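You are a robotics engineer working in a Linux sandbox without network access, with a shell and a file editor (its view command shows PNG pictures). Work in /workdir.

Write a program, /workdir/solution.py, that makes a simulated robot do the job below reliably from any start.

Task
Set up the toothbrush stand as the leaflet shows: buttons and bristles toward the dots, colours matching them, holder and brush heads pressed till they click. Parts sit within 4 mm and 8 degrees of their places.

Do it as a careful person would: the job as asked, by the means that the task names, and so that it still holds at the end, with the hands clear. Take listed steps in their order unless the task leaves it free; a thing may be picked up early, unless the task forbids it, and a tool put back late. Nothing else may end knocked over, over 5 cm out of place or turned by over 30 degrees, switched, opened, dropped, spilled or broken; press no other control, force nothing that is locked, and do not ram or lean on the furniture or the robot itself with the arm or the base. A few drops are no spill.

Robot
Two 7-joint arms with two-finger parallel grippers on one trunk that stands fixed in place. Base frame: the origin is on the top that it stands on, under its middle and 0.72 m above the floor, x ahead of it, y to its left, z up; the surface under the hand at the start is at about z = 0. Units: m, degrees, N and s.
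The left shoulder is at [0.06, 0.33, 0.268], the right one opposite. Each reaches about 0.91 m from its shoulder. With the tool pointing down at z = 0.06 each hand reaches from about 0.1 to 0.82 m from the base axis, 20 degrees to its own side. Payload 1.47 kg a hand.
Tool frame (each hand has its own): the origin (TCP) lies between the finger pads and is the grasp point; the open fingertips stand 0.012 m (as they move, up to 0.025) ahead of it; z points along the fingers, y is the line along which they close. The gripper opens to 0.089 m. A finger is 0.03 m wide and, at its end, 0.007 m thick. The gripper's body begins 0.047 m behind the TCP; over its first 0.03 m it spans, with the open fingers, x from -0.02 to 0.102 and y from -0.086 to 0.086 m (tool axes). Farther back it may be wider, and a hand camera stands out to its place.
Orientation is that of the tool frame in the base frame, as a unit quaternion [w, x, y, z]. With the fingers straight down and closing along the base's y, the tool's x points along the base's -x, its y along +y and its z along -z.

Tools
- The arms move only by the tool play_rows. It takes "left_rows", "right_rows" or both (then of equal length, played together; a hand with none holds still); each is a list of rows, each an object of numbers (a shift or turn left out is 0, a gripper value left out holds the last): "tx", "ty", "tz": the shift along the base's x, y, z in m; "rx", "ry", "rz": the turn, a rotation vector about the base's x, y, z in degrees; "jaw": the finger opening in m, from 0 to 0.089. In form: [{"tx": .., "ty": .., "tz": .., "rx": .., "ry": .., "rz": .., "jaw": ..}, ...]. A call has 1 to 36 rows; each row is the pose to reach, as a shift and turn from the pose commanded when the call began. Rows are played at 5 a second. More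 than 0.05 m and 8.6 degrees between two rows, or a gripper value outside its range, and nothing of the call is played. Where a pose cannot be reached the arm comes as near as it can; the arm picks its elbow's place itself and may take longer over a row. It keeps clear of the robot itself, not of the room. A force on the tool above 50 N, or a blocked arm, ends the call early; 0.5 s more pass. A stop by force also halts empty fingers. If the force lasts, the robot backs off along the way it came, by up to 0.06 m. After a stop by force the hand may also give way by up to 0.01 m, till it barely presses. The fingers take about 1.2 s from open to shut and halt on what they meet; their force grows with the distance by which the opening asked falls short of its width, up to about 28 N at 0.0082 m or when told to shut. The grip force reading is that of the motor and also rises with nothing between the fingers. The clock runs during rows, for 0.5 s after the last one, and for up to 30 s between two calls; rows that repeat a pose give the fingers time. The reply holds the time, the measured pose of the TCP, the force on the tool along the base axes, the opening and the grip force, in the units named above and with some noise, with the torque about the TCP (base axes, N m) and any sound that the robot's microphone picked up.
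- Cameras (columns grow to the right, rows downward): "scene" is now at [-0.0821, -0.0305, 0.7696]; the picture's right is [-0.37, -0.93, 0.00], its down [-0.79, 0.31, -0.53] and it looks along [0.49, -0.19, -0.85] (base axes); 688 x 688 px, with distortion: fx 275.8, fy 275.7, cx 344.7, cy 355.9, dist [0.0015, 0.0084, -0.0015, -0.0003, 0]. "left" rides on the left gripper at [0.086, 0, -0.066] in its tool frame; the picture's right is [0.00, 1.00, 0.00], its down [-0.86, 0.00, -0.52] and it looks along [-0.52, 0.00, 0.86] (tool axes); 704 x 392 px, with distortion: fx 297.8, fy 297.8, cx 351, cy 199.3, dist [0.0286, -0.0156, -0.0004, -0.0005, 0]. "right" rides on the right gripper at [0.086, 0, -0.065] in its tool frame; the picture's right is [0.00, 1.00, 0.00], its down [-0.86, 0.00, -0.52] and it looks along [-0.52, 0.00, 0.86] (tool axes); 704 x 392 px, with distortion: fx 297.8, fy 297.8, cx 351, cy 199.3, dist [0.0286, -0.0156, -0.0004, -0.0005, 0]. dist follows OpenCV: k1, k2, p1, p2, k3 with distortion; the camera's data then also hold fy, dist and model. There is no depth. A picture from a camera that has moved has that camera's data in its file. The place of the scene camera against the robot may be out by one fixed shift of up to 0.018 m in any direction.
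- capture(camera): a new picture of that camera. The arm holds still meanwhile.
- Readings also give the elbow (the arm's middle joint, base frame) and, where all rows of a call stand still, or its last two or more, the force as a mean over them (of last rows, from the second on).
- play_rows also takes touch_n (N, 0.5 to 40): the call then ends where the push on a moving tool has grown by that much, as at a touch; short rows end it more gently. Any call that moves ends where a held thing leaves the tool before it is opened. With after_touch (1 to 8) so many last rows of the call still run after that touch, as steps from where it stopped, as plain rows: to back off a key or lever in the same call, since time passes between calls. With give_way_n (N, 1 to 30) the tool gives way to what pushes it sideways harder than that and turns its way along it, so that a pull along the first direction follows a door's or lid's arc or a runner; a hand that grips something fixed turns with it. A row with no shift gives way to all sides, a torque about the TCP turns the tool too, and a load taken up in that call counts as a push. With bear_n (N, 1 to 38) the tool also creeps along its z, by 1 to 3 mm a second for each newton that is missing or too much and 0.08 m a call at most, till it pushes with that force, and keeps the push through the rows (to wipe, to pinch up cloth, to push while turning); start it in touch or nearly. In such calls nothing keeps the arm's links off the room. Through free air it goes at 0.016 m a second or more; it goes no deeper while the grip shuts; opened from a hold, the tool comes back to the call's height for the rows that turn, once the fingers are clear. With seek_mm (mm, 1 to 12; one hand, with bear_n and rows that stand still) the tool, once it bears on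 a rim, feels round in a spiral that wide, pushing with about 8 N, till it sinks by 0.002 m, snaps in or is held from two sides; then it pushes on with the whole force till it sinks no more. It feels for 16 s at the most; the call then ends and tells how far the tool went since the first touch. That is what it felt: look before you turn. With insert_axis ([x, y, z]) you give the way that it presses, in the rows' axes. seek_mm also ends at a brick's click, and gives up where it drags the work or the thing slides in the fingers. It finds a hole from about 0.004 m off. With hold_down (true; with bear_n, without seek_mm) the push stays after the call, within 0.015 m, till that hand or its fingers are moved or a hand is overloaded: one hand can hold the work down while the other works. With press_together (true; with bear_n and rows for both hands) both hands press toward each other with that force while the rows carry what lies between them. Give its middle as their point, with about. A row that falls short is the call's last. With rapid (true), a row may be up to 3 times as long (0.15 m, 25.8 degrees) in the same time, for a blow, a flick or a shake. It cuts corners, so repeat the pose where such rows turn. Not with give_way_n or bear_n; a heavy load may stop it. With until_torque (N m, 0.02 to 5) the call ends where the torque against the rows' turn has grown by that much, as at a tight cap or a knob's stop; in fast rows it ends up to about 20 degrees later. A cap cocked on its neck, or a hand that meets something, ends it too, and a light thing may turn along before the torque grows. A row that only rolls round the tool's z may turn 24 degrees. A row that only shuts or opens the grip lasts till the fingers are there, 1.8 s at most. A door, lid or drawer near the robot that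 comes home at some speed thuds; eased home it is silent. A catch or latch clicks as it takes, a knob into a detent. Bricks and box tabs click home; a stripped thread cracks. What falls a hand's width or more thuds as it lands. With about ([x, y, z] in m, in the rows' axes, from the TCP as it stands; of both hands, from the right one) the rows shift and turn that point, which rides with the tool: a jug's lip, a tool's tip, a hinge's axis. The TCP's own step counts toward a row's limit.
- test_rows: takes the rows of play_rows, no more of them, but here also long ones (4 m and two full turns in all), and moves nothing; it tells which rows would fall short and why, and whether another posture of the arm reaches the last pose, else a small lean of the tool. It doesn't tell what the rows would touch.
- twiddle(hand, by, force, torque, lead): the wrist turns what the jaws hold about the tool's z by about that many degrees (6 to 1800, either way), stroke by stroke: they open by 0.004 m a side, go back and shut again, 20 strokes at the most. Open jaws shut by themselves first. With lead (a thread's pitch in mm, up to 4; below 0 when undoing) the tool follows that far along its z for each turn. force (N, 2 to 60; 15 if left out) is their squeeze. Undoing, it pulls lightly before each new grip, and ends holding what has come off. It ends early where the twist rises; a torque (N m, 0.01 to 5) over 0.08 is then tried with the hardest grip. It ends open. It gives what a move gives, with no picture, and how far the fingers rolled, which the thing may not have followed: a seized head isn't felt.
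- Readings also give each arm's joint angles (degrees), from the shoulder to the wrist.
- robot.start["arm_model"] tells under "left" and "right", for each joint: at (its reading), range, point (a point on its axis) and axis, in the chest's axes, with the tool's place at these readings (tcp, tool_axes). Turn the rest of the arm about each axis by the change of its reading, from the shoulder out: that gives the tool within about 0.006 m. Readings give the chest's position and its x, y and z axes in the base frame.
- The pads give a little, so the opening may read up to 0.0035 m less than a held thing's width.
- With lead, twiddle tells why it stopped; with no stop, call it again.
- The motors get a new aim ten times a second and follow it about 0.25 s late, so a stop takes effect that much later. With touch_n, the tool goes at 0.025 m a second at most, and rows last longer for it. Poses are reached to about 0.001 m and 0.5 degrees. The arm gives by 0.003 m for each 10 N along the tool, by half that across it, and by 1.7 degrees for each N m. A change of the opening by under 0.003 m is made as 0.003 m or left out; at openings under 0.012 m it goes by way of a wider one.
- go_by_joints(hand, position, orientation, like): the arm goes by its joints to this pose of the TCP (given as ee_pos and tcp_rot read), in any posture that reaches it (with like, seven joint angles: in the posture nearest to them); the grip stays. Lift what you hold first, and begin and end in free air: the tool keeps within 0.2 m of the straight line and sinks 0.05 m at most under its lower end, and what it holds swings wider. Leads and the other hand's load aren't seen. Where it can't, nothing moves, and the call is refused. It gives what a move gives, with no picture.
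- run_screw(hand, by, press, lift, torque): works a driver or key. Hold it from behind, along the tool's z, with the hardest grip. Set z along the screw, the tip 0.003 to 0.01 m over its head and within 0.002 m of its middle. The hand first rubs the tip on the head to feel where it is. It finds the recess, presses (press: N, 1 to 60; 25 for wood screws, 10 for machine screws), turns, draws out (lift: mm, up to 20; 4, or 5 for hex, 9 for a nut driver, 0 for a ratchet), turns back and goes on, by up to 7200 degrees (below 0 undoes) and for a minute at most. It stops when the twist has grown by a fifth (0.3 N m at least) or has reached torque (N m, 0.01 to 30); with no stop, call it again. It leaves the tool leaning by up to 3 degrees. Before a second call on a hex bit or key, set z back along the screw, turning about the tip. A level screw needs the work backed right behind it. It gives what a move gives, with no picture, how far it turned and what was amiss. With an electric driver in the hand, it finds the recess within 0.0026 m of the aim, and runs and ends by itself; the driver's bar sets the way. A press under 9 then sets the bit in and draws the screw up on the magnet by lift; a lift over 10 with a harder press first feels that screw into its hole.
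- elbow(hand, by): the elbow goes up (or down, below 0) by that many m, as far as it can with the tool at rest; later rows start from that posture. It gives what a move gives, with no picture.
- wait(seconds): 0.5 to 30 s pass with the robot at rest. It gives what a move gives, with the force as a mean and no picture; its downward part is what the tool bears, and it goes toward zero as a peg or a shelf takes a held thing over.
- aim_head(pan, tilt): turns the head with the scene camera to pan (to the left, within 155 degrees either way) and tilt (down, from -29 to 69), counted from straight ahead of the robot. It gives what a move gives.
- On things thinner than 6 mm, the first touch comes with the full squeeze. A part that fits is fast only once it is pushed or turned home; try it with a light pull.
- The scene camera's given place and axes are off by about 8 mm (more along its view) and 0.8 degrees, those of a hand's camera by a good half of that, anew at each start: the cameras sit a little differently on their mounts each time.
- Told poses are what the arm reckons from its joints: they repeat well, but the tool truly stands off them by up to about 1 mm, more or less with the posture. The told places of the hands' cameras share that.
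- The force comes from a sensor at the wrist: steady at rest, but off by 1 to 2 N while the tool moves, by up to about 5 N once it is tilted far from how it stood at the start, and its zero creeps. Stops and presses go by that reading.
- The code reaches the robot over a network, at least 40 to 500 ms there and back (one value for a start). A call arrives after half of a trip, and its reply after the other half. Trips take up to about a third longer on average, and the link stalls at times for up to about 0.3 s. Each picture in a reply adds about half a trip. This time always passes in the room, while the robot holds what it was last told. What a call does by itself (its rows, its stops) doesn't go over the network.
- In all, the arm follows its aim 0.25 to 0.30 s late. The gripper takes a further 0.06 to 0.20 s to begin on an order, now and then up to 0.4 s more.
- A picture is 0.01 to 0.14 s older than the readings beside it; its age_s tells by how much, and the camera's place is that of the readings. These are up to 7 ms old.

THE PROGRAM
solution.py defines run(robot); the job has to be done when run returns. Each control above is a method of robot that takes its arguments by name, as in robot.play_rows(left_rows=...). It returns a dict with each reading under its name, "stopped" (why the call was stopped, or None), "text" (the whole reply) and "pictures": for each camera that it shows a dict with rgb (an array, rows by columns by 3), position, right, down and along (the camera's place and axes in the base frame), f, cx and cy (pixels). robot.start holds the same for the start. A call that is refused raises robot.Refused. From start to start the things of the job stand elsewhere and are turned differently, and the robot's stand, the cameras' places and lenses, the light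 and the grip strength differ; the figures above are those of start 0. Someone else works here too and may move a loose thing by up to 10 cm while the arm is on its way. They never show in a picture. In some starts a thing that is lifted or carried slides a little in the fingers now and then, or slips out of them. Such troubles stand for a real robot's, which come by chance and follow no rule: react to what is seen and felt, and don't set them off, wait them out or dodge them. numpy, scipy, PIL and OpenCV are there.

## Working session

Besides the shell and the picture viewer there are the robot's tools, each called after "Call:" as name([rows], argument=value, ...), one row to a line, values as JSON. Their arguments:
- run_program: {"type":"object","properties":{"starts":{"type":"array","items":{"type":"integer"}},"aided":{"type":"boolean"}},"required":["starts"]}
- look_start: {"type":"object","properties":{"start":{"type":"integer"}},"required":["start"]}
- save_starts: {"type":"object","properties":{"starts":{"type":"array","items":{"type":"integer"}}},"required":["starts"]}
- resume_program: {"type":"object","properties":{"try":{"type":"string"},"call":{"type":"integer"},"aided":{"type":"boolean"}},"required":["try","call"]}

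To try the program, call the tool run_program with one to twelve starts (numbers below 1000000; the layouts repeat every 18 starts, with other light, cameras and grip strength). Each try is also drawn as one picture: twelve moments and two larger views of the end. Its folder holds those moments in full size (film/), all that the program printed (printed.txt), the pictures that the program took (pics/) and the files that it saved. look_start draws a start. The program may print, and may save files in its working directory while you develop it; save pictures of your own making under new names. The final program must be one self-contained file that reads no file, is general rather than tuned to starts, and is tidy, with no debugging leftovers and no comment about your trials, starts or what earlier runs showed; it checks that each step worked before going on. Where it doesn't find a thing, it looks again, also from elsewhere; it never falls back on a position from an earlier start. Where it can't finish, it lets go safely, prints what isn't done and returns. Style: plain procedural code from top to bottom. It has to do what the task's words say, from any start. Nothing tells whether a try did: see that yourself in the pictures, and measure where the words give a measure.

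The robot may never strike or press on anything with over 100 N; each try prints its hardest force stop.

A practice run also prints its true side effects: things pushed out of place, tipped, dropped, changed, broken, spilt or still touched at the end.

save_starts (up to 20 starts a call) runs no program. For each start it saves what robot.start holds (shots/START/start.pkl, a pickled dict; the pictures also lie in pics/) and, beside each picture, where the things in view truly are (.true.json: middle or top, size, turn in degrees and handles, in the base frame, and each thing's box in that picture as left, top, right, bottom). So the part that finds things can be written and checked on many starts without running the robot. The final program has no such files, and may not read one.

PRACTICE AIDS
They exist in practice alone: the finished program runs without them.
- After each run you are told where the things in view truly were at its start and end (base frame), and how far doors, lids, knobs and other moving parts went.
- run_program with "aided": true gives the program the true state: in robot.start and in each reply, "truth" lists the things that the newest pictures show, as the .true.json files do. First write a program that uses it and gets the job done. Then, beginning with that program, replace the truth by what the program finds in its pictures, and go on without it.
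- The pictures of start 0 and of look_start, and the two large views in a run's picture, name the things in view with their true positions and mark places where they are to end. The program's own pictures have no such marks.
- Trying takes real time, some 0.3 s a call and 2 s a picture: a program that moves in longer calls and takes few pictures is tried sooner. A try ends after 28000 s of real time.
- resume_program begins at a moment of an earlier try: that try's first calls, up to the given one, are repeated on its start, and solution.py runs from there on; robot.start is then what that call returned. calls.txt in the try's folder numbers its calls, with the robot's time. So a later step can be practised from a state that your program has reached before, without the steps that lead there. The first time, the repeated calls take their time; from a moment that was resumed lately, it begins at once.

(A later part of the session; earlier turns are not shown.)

```bash
cd /workdir; wc -l src/*.py; cat src/a_head.py; cat src/d_motion.py
```

```text
   84 src/a_head.py
  142 src/b_shapes.py
  397 src/c_vision.py
  325 src/d_motion.py
  248 src/e_find.py
  319 src/f_plan.py
  324 src/g_job.py
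 1839 total
"""Sets up the toothbrush stand: holder, tube, timer, tumbler, handles, rings, heads, covers.

Lengths are in metres (shapes are written in millimetres), angles in degrees.
A pose is a pair (position, rotation matrix) in the robot's base frame.
"""
from itertools import islice

import cv2
import numpy as np
from scipy.spatial import ConvexHull, cKDTree
from scipy.spatial.transform import Rotation


class Record:
    """A bundle of named values."""

    def __init__(self, **values):
        self.__dict__.update(values)


class Trouble(Exception):
    """A step did not work out."""


HANDS = ("left", "right")
state = Record()

# ---------------------------------------------------------------- geometry

UP = np.array([0.0, 0.0, 1.0])
LEVEL = np.eye(3)
STANDING = (np.zeros(3), LEVEL)


def turn(axis, degrees):
    return Rotation.from_euler(axis, degrees, degrees=True).as_matrix()


def mm(*values):
    return np.array(values, float) / 1000


def put(pose, points):
    """Points given in the frame of a pose, in the frame that the pose is given in."""
    return points @ pose[1].T + pose[0]


def chain(a, b):
    return put(a, b[0]), a[1] @ b[1]


def invert(pose):
    return -pose[1].T @ pose[0], pose[1].T


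def shifted(pose, shift):
    return pose[0] + shift, pose[1]


def nudged(pose, step):
    """The pose after a shift and a turn (radians) that are given in its own axes."""
    return chain(pose, (step[:3], Rotation.from_rotvec(step[3:]).as_matrix()))


def angle_between(a, b):
    return np.degrees(Rotation.from_matrix(a @ b.T).magnitude())


def heading(vector):
    return np.degrees(np.arctan2(vector[1], vector[0]))


def upright(pose):
    return pose[1][2, 2] > 0.97


def levelled(pose):
    """The nearest pose that stands flat on the table."""
    return pose[0] * [1, 1, 0], turn("z", heading(pose[1][:, 0]))


def distance(a, b):
    return float(np.linalg.norm(a - b))



# ---------------------------------------------------------------- moving the arms

SIDE = {"left": 1, "right": -1}
SHOULDER = {hand: np.array([0.06, 0.33 * SIDE[hand], 0.268]) for hand in HANDS}
WIDE = 0.089
WRIST = 0.25            # from the TCP back to the wrist
REACH = 0.705           # from the shoulder to the wrist
UPPER_ARM, FOREARM, WRIST_LINK = 0.298, 0.351, 0.076


def other_hand(hand):
    return HANDS[1 - HANDS.index(hand)]


def hands_in_order():
    return [state.main, other_hand(state.main)]


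def tool(yaw, tilt=0):
    """Fingers down and leaning by tilt toward yaw; the camera is on the other side."""
    return turn("z", yaw) @ turn("y", -tilt) @ np.diag([-1.0, 1.0, -1.0])


def reading(hand):
    w, x, y, z = state.reply[hand + "_tcp_rot"]
    return np.array(state.reply[hand + "_ee_pos"]), Rotation.from_quat([x, y, z, w]).as_matrix()


def opening(hand):
    return state.reply[hand + "_opening"]


def joints(hand):
    return list(state.reply[hand + "_joint angles"])


def wrist_offset(hand, pose):
    return pose[0] - WRIST * pose[1][:, 2] - SHOULDER[hand]


def to_polar(hand, pose):
    """The wrist's radius and bearing from the shoulder, and the hand's twist against that bearing."""
    wrist = wrist_offset(hand, pose)
    return np.array([np.hypot(*wrist[:2]), heading(wrist), (heading(pose[1][:, 1]) - 90 - heading(wrist)) % 360])


def from_polar(hand, radius, bearing, twist, z, tilt=0):
    return np.r_[SHOULDER[hand][:2] + radius * turn("z", bearing)[:2, 0], z], tool(bearing + twist, tilt)


def station(hand, radius, outward, twist, z, tilt=0):
    """A polar pose that is mirrored for the two hands."""
    return from_polar(hand, radius, SIDE[hand] * outward, SIDE[hand] * twist, z, tilt)


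def drawn_in(hand, pose):
    """The pose, brought nearer to the shoulder if the arm is too short for it."""
    wrist = wrist_offset(hand, pose)
    share = np.sqrt(REACH ** 2 - wrist[2] ** 2) / np.hypot(*wrist[:2])
    return shifted(pose, np.r_[wrist[:2], 0] * min(share - 1, 0))


def line(start, goal, step=0.045):
    """Poses along the straight way to a goal, at most a row apart."""
    shift, spin = goal[0] - start[0], Rotation.from_matrix(goal[1] @ start[1].T).as_rotvec()
    count = int(max(np.linalg.norm(shift) / step, np.degrees(np.linalg.norm(spin)) / 8.3)) + 1
    return [(start[0] + shift * k / count, Rotation.from_rotvec(spin * k / count).as_matrix() @ start[1])
            for k in range(1, count + 1)]


def rows_for(hand, poses, jaw, longest_turn):
    """Rows for the poses, up to the one that is turned farther than this from the hand's aim."""
    position, axes = state.aim[hand]
    rows, spin = [], np.zeros(3)
    for p, r in poses[:36]:
        short = Rotation.from_matrix(r @ axes.T).as_rotvec(degrees=True)
        spin = min(short, short * (1 - 360 / (np.linalg.norm(short) + 1e-9)), key=lambda way: distance(way, spin))
        if np.linalg.norm(spin) > longest_turn:
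            break
        rows.append(dict(zip(("tx", "ty", "tz", "rx", "ry", "rz"), np.r_[p - position, spin].tolist())))
    return rows if jaw is None else [dict(row, jaw=float(np.clip(jaw, 0, WIDE))) for row in rows]


def reachable(hand, poses, jaw):
    """Asks the robot whether the arm can go through these poses."""
    try:
        return "fall short" not in state.robot.test_rows(**{hand + "_rows": rows_for(hand, poses, jaw, 290)})["text"]
    except state.robot.Refused:
        return False


def arrive(hand, reply, goal):
    """Takes note of the reply to a move; gives whether the hand got to its goal."""
    state.reply = reply
    state.heard += str(reply.get("heard", ""))
    position, axes = reading(hand)
    kept_axes = angle_between(axes, goal[1]) < 1.5
    there = not reply["stopped"] and kept_axes and distance(position, goal[0]) < 0.004
    state.aim[hand] = goal[0] if there else position, goal[1] if kept_axes else axes
    return there


def play(hand, poses, jaw=None, **options):
    """Plays one row for each pose; gives whether the hand arrived."""
    while poses:
        rows = rows_for(hand, poses, jaw, 170)
        if not arrive(hand, state.robot.play_rows(**{hand + "_rows": rows}, **options), poses[len(rows) - 1]):
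            return False
        poses = poses[len(rows):]
    return True


def move(hand, goal, step=0.045, **options):
    """Goes straight to a pose, by step a row, and comes to rest there."""
    return play(hand, line(state.aim[hand], goal, step) + [goal] * 2, **options)


def rise(hand, height, step=0.01):
    return move(hand, drawn_in(hand, shifted(state.aim[hand], UP * height)), step)


def set_jaw(hand, width):
    play(hand, [state.aim[hand]] * 2, width)


def right_elbow(hand):
    """Rows let the elbow drift sideways; this brings it back to the top while the hand stays where it is."""
    pose, like = state.aim[hand], joints(hand)
    if abs(like[2]) > 7:
        like[0], like[2], like[4] = -SIDE[hand] * float(to_polar(hand, pose)[1]), 0, 0
        x, y, z, w = Rotation.from_matrix(pose[1]).as_quat().tolist()
        try:
            reply = state.robot.go_by_joints(hand=hand, position=pose[0].tolist(), orientation=[w, x, y, z], like=like)
        except state.robot.Refused:
            reply = state.robot.elbow(hand=hand, by=0.2)
        arrive(hand, reply, pose)


def look(hand):
    picture = state.robot.capture(camera=hand)["pictures"][hand]
    return new_view(hand, picture, reading(hand)[0], opening(hand))


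# ---------------------------------------------------------------- keeping clear

def surface(shape):
    """Points all over the outside of a shape."""
    found = []
    for piece in solids(shape):
        size = np.ptp(piece.points, axis=0).max()
        step = np.clip(size / 35, 0.003, 0.012)
        shares = np.linspace(0, 1, int(size / step) + 2)
        weights = np.array([(a, b, 1 - a - b) for a in shares for b in shares if a + b < 1.001])
        points = (weights @ piece.points[ConvexHull(piece.points).simplices]).reshape(-1, 3)
        found.append(points[np.unique((points / step).round() @ [1, 1e3, 1e6], return_index=True)[1]])
    return np.vstack(found)


SURFACES = {name: surface(shape) for name, shape in SHAPES.items()}
SURFACES["leaflet"] *= 1 + SURFACES["leaflet"][:, 2:].clip(0, 0.1) * [0.3, 0.8, 0.3]
BODY_BOXES = [(mm(-24, -56, -80), mm(24, 56, -47)), (mm(-42, -56, -170), mm(42, 56, -80)),
              (mm(66, -24, -100), mm(115, 24, -44)), (mm(30, -18, -145), mm(100, 18, -80)),
              (mm(-60, -60, -320), mm(60, 60, -170))]
HAND_CORNERS = np.vstack([box_corners(*box) for box in BODY_BOXES + finger_boxes(WIDE)])


def obstacles(*leave_out):
    return np.vstack([put(thing.pose, SURFACES[thing.name]) for thing in state.things if thing not in leave_out])


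def hand_bulk(*openings):
    """A bulk is a list of frames in the tool's frame, each with its boxes."""
    return [(STANDING, np.array(BODY_BOXES + [box for width in openings for box in finger_boxes(width)]))]


def load_bulk(part, grip):
    return [(grip, np.array([(piece.points.min(0), piece.points.max(0)) for piece in solids(part.shape)]))]


def clearance(points, pose, bulk):
    """The least distance (up to 5 cm) between the points and a bulk that rides with a pose."""
    least = 0.05
    for frame, boxes in bulk:
        local = put(invert(chain(pose, frame)), points)
        local = local[np.all((local > boxes.min((0, 1)) - least) & (local < boxes.max((0, 1)) + least), 1), None]
        gaps = np.maximum(np.maximum(boxes[:, 0] - local, local - boxes[:, 1]), 0)
        least = float(np.sqrt(np.sum(gaps ** 2, -1).min(initial=least ** 2)))
    return least


def lowest(pose, boxes):
    return pose[0][2] + (np.array(boxes) * pose[1][2]).min(1).sum(1).min()


def height_of(pose, bulk):
    return min(lowest(chain(pose, frame), boxes) for frame, boxes in bulk)


def arm_line(hand, pose):
    """Points along the upper arm and the forearm while the elbow stands up; the elbow is the fourth."""
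    wrist = wrist_offset(hand, pose)
    outward = np.r_[wrist[:2], 0] / np.hypot(*wrist[:2])
    inward = pose[1][2, 2] * outward - (pose[1][:, 2] @ outward) * UP
    end = wrist + WRIST_LINK * inward / np.linalg.norm(inward)
    span = np.linalg.norm(end)
    slope = np.arctan2(end[2], end @ outward)
    slope += np.arccos(np.clip((UPPER_ARM ** 2 + span ** 2 - FOREARM ** 2) / (2 * UPPER_ARM * span), -1, 1))
    elbow = UPPER_ARM * (np.cos(slope) * outward + np.sin(slope) * UP)
    return SHOULDER[hand] + np.vstack([np.linspace(0.4 * elbow, elbow, 4), np.linspace(elbow, end, 8)[1:]])


def arm_room(hand, pose):
    """The room that the arm has to spare toward the wall and the leaflet."""
    if state.wall is None:
        return 0.05
    arm, leaflet, (normal, offset) = arm_line(hand, pose), named("leaflet")[0], state.wall
    sideways = abs(np.sin(np.radians(heading(arm[-1] - SHOULDER[hand]) - heading(normal))))
    farthest = max(arm[3] @ normal + 0.06 + 0.1 * sideways, arm[-1] @ normal + 0.08, (put(pose, HAND_CORNERS) @ normal).max())
    return min(offset - 0.015 - farthest, outside_by(leaflet.shape[1], put(invert(leaflet.pose), arm)).min() - 0.07)


def room_gauge(hand, start, bulk, leave_out):
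    """A function that tells how much room a pose leaves round the arm and the bulk that it carries."""
    idle = put(reading(other_hand(hand)), SURFACES["hand"])
    points = np.vstack([obstacles(leave_out), idle[:len(idle) * (clearance(idle, start, bulk) > 0.015)]])
    return lambda pose: min(clearance(points, pose, bulk), arm_room(hand, pose), height_of(pose, bulk))


def routes(hand, start, goal, bulk, leave_out, twist=180):
    """Free ways up, round the shoulder and down again, the lowest first; twist tells how the wrist is wound."""
    room = room_gauge(hand, start, bulk, leave_out)

    def climb(pose, level, least):
        for lift in (0.04, 1, 0):
            top = drawn_in(hand, shifted(pose, UP * min(lift, level[0][2] - pose[0][2])))
            if (all(room(between) >= least for between in line(pose, top, 0.02))
                    and all(room(between) > 0.012 for between in line(top, level, 0.02))):
                return [pose, top, level]
        return None

    ends, heights = np.array([to_polar(hand, start), to_polar(hand, goal)]), np.array([start[0][2], goal[0][2]])
    ends[0, 2] += 360 * round((twist - ends[0, 2]) / 360)
    floor = max(heights.min(), (0.05 if leave_out else 0.16) - height_of((np.zeros(3), tool(0)), bulk))
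    for z in np.arange(floor, max(floor, 0.45) + 0.03, 0.04) if room(goal) >= 0.001 else []:
        for near, far in ((0.28, 0.7), (0.28, 0.3), (0.2, 0.2)):
            a, b = np.c_[np.clip(ends, (near, -170, 15), (far, 170, 345)), np.maximum(heights, z)]
            length = np.linalg.norm([b[0] - a[0], np.radians(b[1] - a[1]) * max(a[0], b[0]), b[3] - a[3]])
            count = int(max(length / 0.045, abs(sum(b[1:3] - a[1:3])) / 8.2)) + 2
            arc = [drawn_in(hand, from_polar(hand, *key)) for key in np.linspace(a, b, count)]
            up = all(room(pose) > 0.025 for pose in arc) and climb(start, arc[0], min(room(start), 0))
            down = up and climb(goal, arc[-1], 0.001)
            if down:
                yield Record(up=up, arc=arc[1:], down=down[::-1], swing=abs(b[1] - a[1]),
                             outline=up[1:] + arc[1:-1:count // 9 + 1] + down[::-1])
                break


def present_bulk(hand, jaw):
    return hand_bulk(opening(hand), jaw or opening(hand)) + (load_bulk(state.held, state.grip) if state.held else [])


def free_way(hand, goal, jaw, further=()):
    """A route from where the hand is that the robot says it can follow, and on through further poses."""
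    ways = routes(hand, state.aim[hand], goal, present_bulk(hand, jaw), state.held, 180 + SIDE[hand] * joints(hand)[6])
    return next((way for way in islice(ways, 3) if reachable(hand, [*way.outline, *further], jaw)), None)


def get_clear(hand):
    """If a hand is shut in, takes it a little way toward where there is more room; gives whether it did."""
    start = state.aim[hand]
    room = room_gauge(hand, start, present_bulk(hand, None), state.held)

    def can_rise(pose):
        higher = drawn_in(hand, shifted(pose, UP * 0.05))
        return room(higher) > 0.02 and reachable(hand, [pose, higher], None)

    if can_rise(start):
        return False
    goals = [shifted(start, turn("z", yaw) @ mm(70, 0, z)) for z in (0, 50) for yaw in range(0, 360, 30)]
    rooms = [[room(pose) for pose in line(start, goal, 0.01)] for goal in goals]
    for spare, goal in sorted(zip(rooms, goals), key=lambda way: -np.mean(way[0])):
        if min(spare) >= min(room(start), 0.003) and can_rise(goal):
            return move(hand, goal, 0.005, touch_n=5)
    return False


def travel(hand, goal, jaw=None):
    """Takes the hand, and what it holds, to a pose by a free way."""
    way = free_way(hand, goal, jaw)
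    if way is None and get_clear(hand):
        way = free_way(hand, goal, jaw)
    if way is None:
        raise Trouble("there is no free way for the %s hand" % hand)
    length = len(way.arc) // int(way.swing / 40 + 1) + 1
    legs = [way.arc[k:k + length] for k in range(0, len(way.arc), length)] + [way.down[1:] + [goal] * 2]
    legs[0] = way.up[1:2] + way.up[1:] + legs[0]
    for leg in legs:
        play(hand, [pose for a, b in zip([state.aim[hand]] + leg, leg + leg[-1:]) for pose in line(a, b, 0.049)], jaw)
        if leg is not legs[-1] and not state.reply["stopped"]:
            right_elbow(hand)
        if state.reply["stopped"] or distance(reading(hand)[0], leg[-1][0]) > 0.01:
            raise Trouble("the %s hand was stopped on its way" % hand)


def park(hand):
    """Takes an arm up and out of the other's way: the main one out along the wall, the other one drawn in."""
    goals = [station(hand, 0.25, -10, 180, 0.42)]
    if state.wall and hand == state.main:
        goals.insert(0, station(hand, 0.5, (SIDE[hand] * heading(state.wall[0])) % 180 - 90, 180, 0.42))
    elif state.wall:
        goals.insert(0, station(hand, 0.2, 5, 320, 0.45))
    for goal in goals:
        if distance(state.aim[hand][0], goal[0]) < 0.01:
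            return
        if free_way(hand, goal, None):
            return travel(hand, goal)
    raise Trouble("the %s arm can't get out of the way" % hand)


def use(hand):
    """Clears the field for one hand."""
    park(other_hand(hand))
    state.hand = hand
```

```bash
cd /workdir; cat src/f_plan.py
```

```text
# ---------------------------------------------------------------- choosing a grasp

ANY_YAW = range(0, 360, 15)
TILTS = [*range(-168, 181, 12), -150, -30, 30, 150]

# For each kind of part: the hand's yaws round it, its width there and the height of the fingertips on it (mm).
GRASPS = {
    "holder": [((0, 180), 46, 24)],
    "tube": [((0, 180), 11, 86)],
    "timer": [(ANY_YAW, 22.6, 52)],
    "tumbler": [(ANY_YAW, 57, 54)],
    "handle": [((0, 180), 23.7, 82), ((90, 270), 28.7, 82)],
    "ring": [(ANY_YAW, 18.2, 1.2)],
    "head": [((0, 90, 180, 270), 10.8, 22)],
    "cover": [((0, 180), 20.1, 8), ((90, 270), 16.4, 8)],
}
# Rough grasps, from any side, will do for moving a part but not for fitting it. For standing parts:
# the height of the fingertips, how far off the pads' middle it is taken (mm), and the most that the hand may lean.
STANDING_GRASPS = {"cover": [(13, 0, 48), (13, 9, 36), (13, -9, 36)], "ring": [(1.2, 9, 0), (1.2, -9, 0)],
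                   "tube": [(52, 0, 48)], "handle": [(82, 0, 48)], "head": [(22, 0, 48)]}
# For fallen parts: the places along them at which they may be taken across; short ones may be taken end to end.
FALLEN_GRASPS = {"cover": [9], "tube": [52, 30, 8], "timer": [33, 8], "tumbler": [34, 14], "handle": [82, 50, 20],
                 "head": [22, 6]}
SHORT = ("holder", "timer", "tumbler", "ring", "cover", "head")
# The turns that leave a part looking the same.
LIKE_TURNS = {"tube": [0, 180], "cover": [0, 180], "timer": ANY_YAW, "tumbler": ANY_YAW, "ring": ANY_YAW}
MOST_LEAN = 66
PLAY = 0.014            # by how much the fingers open wider than a part
SQUEEZE = 0.009         # by how much they are told to shut narrower
LIFT = 0.03             # how far a part is lifted off the table, or off its seat, before it is carried
HOVER = 0.016           # how far above its seat a part is looked at


def lean(axes):
    """How far the fingers lean from straight down; infinite unless they close about level."""
    return np.degrees(np.arccos(np.clip(-axes[2, 2], -1, 1))) if abs(axes[2, 1]) < 0.2 else np.inf


def new_grasp(axes, height, width, aside=0, doubt=0, sink=8):
    return Record(axes=axes, height=height / 1000, width=width / 1000, aside=aside / 1000, doubt=doubt, sink=sink / 1000)


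def rough_grasps(part):
    points, length = SURFACES[part.name] * 1000, corners(part)[:, 2].max() * 1000
    across = STANDING_GRASPS.get(part.kind, [])
    if not upright(part.pose):
        across = [(height, 0, 180) for height in FALLEN_GRASPS.get(part.kind, [])]
    for yaw in ANY_YAW:
        for height, aside, most in across:
            width = 2 * abs(points[abs(points[:, 2] - height - 4) < 20] @ tool(yaw)[:, 1]).max()
            doubt = 1 + abs(aside) / 9 + abs(np.sin(np.radians(2 * yaw)))
            yield from (new_grasp(tool(yaw, tilt), height, width, aside, doubt) for tilt in TILTS if abs(tilt) <= most)
        for roll in (90, -90) if part.kind in SHORT else ():
            for aside in (0, 11, -11) if part.kind in ("cover", "head") else (0,):
                yield new_grasp(turn("z", yaw) @ turn("x", roll), length / 2 - 4, length, aside, 2 + abs(aside) / 5, 0)


def grasps_on(part, rough=False):
    """The grasps that come at a part from above, the straightest first."""
    found = [new_grasp(tool(yaw, tilt), height, width)
             for yaws, width, height in GRASPS[part.kind] for yaw in yaws for tilt in TILTS]
    found = [grasp for grasp in found + list(rough_grasps(part)) * rough if lean(part.pose[1] @ grasp.axes) < MOST_LEAN]
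    for grasp in found:
        grasp.cost = grasp.doubt + lean(part.pose[1] @ grasp.axes) / 10
    return sorted(found, key=lambda grasp: grasp.cost)


def grasp_pose(part, grasp, later_up):
    """The tool's pose in the frame of a part that it holds; later_up is the part's way up when it is set down."""
    up, fingers = part.pose[1][2], finger_boxes(grasp.width)
    aside = grasp.aside or np.clip(-0.046 * (up @ grasp.axes[:, 0]), -0.011, 0.011)
    pad = np.array([aside, 0, fingertip(grasp.width) - 0.004])
    pose = UP * (grasp.height + 0.004) - grasp.axes @ pad - up * grasp.sink * (abs(up[2]) < 0.5), grasp.axes
    for way, most in ((up, 0.03), (later_up, 0.013 * (part.kind != "ring"))):
        tips = min((put(pose, box_corners(*box)) @ way).min() for box in fingers)
        pose = shifted(pose, way * np.clip((corners(part) @ way).min() + 0.001 - tips, 0, most))
    return pose


def fits_round(part, pose, width):
    return clearance(SURFACES[part.name], pose, hand_bulk(width + 0.004)) > 0


def standoff(part, pose):
    """How far above a grasp the fingers are clear of the part."""
    return max(put(part.pose, corners(part))[:, 2].max() + 0.012 - lowest(pose, finger_boxes(0.03)), 0.03)


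def strain(hand, pose):
    """How awkward a pose is for the arm; infinite where it is out of the question."""
    wrist, twist = wrist_offset(hand, pose), to_polar(hand, pose)[2]
    outward, across, up = turn("z", -heading(pose[0] - SHOULDER[hand])) @ wrist
    stretch, fold = np.linalg.norm(wrist), np.linalg.norm([max(outward - 0.05, 0), across / 2, up])
    if stretch > REACH or fold < 0.13 or outward < 0.08 or not 18 < twist < 342:
        return np.inf
    room, by_post = arm_room(hand, pose), outside_by(SHAPES["post"][-1], arm_line(hand, pose)).min() < 0.05
    return ((abs(twist - 180) / 160) ** 4 + 70 * max(0.185 - fold, 0) + 25 * max(stretch - 0.67, 0) + 7 * by_post
            + (60 * max(0.03 - room, 0) if room > 0.002 else np.inf))


def crowding(points, pose, width):
    """How tight it is for the hand to come down to a pose; infinite where there is no room."""
    points, bulk = points[np.linalg.norm(points[:, :2] - pose[0][:2], axis=1) < 0.35], hand_bulk(width + PLAY)
    if lowest(pose, BODY_BOXES) < 0.006:
        return np.inf
    room, tips = 0.05, lowest(pose, bulk[0][1])
    for lift in np.arange(0, 0.26, 0.025):
        points = points[points[:, 2] > tips + lift - (0.012 if lift else 0.0005)]
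        room = min(room, clearance(points, shifted(pose, UP * lift), bulk))
        if room < 0.0025:
            return np.inf
    return 3 * max(1 - room / 0.012, 0) ** 2


def alike(a, b):
    return distance(a[0], b[0]) < 0.03 and distance(a[1][:, 2], b[1][:, 2]) < 0.15 and angle_between(a[1], b[1]) < 35


def pose_cost(hand, points, pose, width):
    """How bad it is for a hand to work in a pose."""
    slant = lean(pose[1])
    cost = strain(hand, pose) + strain(hand, shifted(pose, UP * 0.04)) / 10 + slant / 20 if slant < MOST_LEAN else np.inf
    if cost == np.inf:
        return cost
    return cost + crowding(points, pose, width) + 4 * sum(alike(pose, other) for other in state.failed)


def easy_to_take(part, points, rough):
    costs = (pose_cost(hand, points, chain(part.pose, grasp_pose(part, grasp, UP)), grasp.width) + 2 * (hand != state.main)
             for hand in hands_in_order() for grasp in grasps_on(part, rough))
    return any(cost < 3.5 for cost in costs)


def options(hand, part, goals, rough=False):
    """The ways in which a hand could take a part and set it at one of the goals (pose, cost), the best first."""
    points, found, costs = obstacles(part), [], {}

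    def cost_at(pose, width):
        key = tuple(np.r_[pose[0], pose[1].ravel()].round(4))
        if key not in costs:
            costs[key] = pose_cost(hand, points, pose, width)
        return costs[key]

    least = min(cost for _, cost in goals)
    for grasp in grasps_on(part, rough):
        if len({id(plan.grasp) for plan in found if plan.cost < least + grasp.cost}) > 7:
            break
        pose = grasp_pose(part, grasp, goals[0][0][1][2])
        pick = chain(part.pose, pose)
        if not fits_round(part, pose, grasp.width):
            continue
        first = grasp.doubt + cost_at(pick, grasp.width)
        for goal, extra in goals if first < np.inf else []:
            put_at = chain(goal, pose)
            cost = first + extra + cost_at(put_at, grasp.width)
            if cost < np.inf:
                cost += abs(to_polar(hand, put_at)[2] - to_polar(hand, pick)[2]) / 360
                found.append(Record(cost=cost, hand=hand, part=part, width=grasp.width, rough=bool(grasp.doubt > 0),
                                    grasp=pose, goal=goal, pick=pick, place=put_at))
    return sorted(found, key=lambda plan: plan.cost)


def first_that_works(plans, lift):
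    """The first of the plans that the robot says it can follow; lift is the height of the approach to the goal."""
    failed = []
    for plan in sorted(plans, key=lambda plan: plan.cost):
        if len(failed) >= 14:
            break
        if any(alike(pose, other) for pose in (plan.pick, plan.place) for other in failed):
            continue
        hand, jaw, above = plan.hand, plan.width + PLAY, shifted(plan.pick, UP * standoff(plan.part, plan.pick))
        use(hand)
        there = free_way(hand, above, jaw, line(above, plan.pick, 0.008))
        if not there:
            failed.append(plan.pick)
            continue
        bulk = hand_bulk(plan.width) + load_bulk(plan.part, invert(plan.grasp))
        onward = routes(hand, shifted(plan.pick, UP * LIFT), shifted(plan.place, UP * lift), bulk, plan.part)
        if any(reachable(hand, there.outline + way.outline + [plan.place], jaw) for way in islice(onward, 2)):
            return plan
        failed.append(plan.place)
    return None


def seat_pose(seat):
    host = seat.host.part.pose if seat.host.part else seat_pose(seat.host)
    return chain(host, (seat.mouth - UP * seat.depth, LEVEL))


def seat_goals(seat):
    turns = LIKE_TURNS.get(seat.name.split()[-1], [0])
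    return [(chain(seat_pose(seat), (np.zeros(3), turn("z", yaw))), 0) for yaw in turns]


def direct_plan(seat, dearest):
    """The best way to take a standing part straight to its seat."""
    for hand in hands_in_order():
        plans = [plan for part in loose(seat.name) if upright(part.pose)
                 for plan in options(hand, part, seat_goals(seat)) if plan.cost < dearest]
        plan = first_that_works(plans, seat.depth + LIFT + 0.006)
        if plan:
            return plan
    return None


def free_spots(part, hands, count):
    """Places on the bare table with room round them that these hands reach well, each with its cost."""
    size = np.linalg.norm(corners(part), axis=1).max() if part.kind == "holder" else 0.03
    spots = TABLE_GRID[cv2.erode(state.bare.astype(np.uint8), np.ones((7, 7), np.uint8)) > 0].astype(float)
    points, way = obstacles(part), np.linalg.norm(spots - part.pose[0] * [1, 1, 0], axis=1)
    room, headroom = (cKDTree(points[points[:, 2] > z, :2]).query(spots[:, :2])[0] for z in (-1, 0.22))
    costs = 40 * np.maximum(0.09 + size - room, 0) + 15 * np.maximum(0.25 - headroom, 0) + 2 * way + 3 * (way < 0.05)
    costs += 30 * np.maximum(0.15 - spots[:, 0], 0)
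    for hand in hands:
        costs += 20 * np.maximum(abs(np.linalg.norm((spots - SHOULDER[hand])[:, :2], axis=1) - 0.43) - 0.1, 0)
    costs[room < size + 0.015] = np.inf
    for _ in range(count):
        if np.isfinite(costs).any():
            spot, cost = spots[costs.argmin()], costs.min()
            costs[np.linalg.norm(spots - spot, axis=1) < 0.09] = np.inf
            yield spot, cost


def standing_goals(part, hand, seat):
    """Goals on the table for a part; best is one at which it faces the arm as it will in its seat."""
    ghost = seat and new_thing(part.name, seat_pose(seat))
    fitter = next((other for other in hands_in_order() if seat and options(other, ghost, seat_goals(seat))), hand)
    period = 360 / len(LIKE_TURNS.get(part.kind, [0]))
    goals = []
    for spot, cost in free_spots(part, {hand, fitter}, 4):
        best = heading(spot - SHOULDER[fitter])
        best += heading(ghost.pose[1][:, 0]) - heading(ghost.pose[0] - SHOULDER[fitter]) if seat else 0
        for yaw in range(0, 360, 30):
            goals.append(((spot, turn("z", best + yaw)), cost + abs((yaw + period / 2) % period - period / 2) / 45))
    return goals


def lying_goals(part, hand, rest):
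    """Goals on the table at which a part lies so that the main hand can stand it up; best with its top toward the arm."""
    ghost, points, goals = new_thing(part.name, rest), obstacles(part), []
    grasps = [(grasp_pose(ghost, grasp, UP), grasp.width) for grasp in grasps_on(ghost, True) if lean(grasp.axes) < MOST_LEAN]
    grasps = [(pose, width) for pose, width in grasps if fits_round(ghost, pose, width) and lowest(pose, BODY_BOXES) > 0.006]
    for spot, cost in free_spots(part, {hand, state.main}, 5):
        for yaw in range(-180, 180, 30):
            goal = chain((spot, turn("z", heading(SHOULDER[state.main] - spot) + yaw)), rest)
            later = min((pose_cost(state.main, points, chain(goal, pose), width) for pose, width in grasps), default=np.inf)
            goals.append((goal, cost + min(later, 12) + abs(yaw) / 45))
    return goals


def parking(part, rest, hand, seat=None):
    return standing_goals(part, hand, seat) if upright(rest) else lying_goals(part, hand, rest)


def stable_poses(part):
    """The ways to set a part down: standing, or else lying on a side that it can be turned to or has now."""
    x, y, z = part.pose[1][2]
    sides = on_side(0, 90, 180, 270) if abs(z) > 0.9 or part.kind == "holder" else on_side(heading((-x, y)))
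    return [STANDING] + [resting(part.name, side) for side in sides + UPSIDE_DOWN * int(z < -0.9)]


def relay_plan(parts, seat=None):
    """A way to set one of these parts on a free spot: standing, or else lying, as a step toward that."""
    for hand in hands_in_order():
        for lying in (False, True):
            plans = []
            for part in [part for part in parts if not (lying and upright(part.pose))]:
                for rest in stable_poses(part)[1:] if lying else [STANDING]:
                    goals = parking(part, rest, hand, seat)
                    plans += options(hand, part, goals, True) if goals else []
            plan = first_that_works(plans, 2 * LIFT)
            if plan:
                return plan
    return None


def neighbours(parts, seated):
    """The loose parts near these, or else the seated ones that lift straight out, the nearest first."""
    def gap(thing):
        return min(distance(middle(thing)[:2], middle(part)[:2]) for part in parts)

    kinds = ("tube", "timer", "tumbler", "handle") if seated else GRASPS
    others = [thing for thing in state.things
              if thing.kind in kinds and bool(thing.host) == seated and not riders(thing) and thing not in parts]
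    return [thing for thing in sorted(others, key=gap) if gap(thing) < 0.13]


def blockers(parts, seated):
    """If none of these parts is easy to take: the neighbours without which one would be."""
    def easy_without(*things):
        return any(easy_to_take(part, obstacles(part, *things), not upright(part.pose)) for part in parts)

    return [] if easy_without() else [thing for thing in neighbours(parts, seated) if easy_without(thing)]


def clearing_plan(things):
    return next((plan for plan in (relay_plan([thing]) for thing in things) if plan), None)


def helping_plan(seat, last_resort):
    """A move toward filling a seat whose part can't be taken straight there."""
    parts = loose(seat.name)
    plan = clearing_plan(blockers(parts, False)) or relay_plan(parts, seat)
    if plan is None and last_resort:
        plan = clearing_plan(blockers(parts, True) + neighbours(parts, False))
    return plan


def hemmed_in(steps):
    """The loose parts that will be hard to get at when their turn has come and the stand has grown."""
    things = [thing for thing in state.things if thing.kind not in GRASPS]
    found = []
    for step in steps:
        things += [new_thing(seat.name, seat_pose(seat)) for seat in step]
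        points = np.vstack([put(thing.pose, SURFACES[thing.name]) for thing in things])
        parts = [part for name in dict.fromkeys(seat.name for seat in step) for part in loose(name)]
        found += [part for part in parts if not easy_to_take(part, points, False)]
    return found
```

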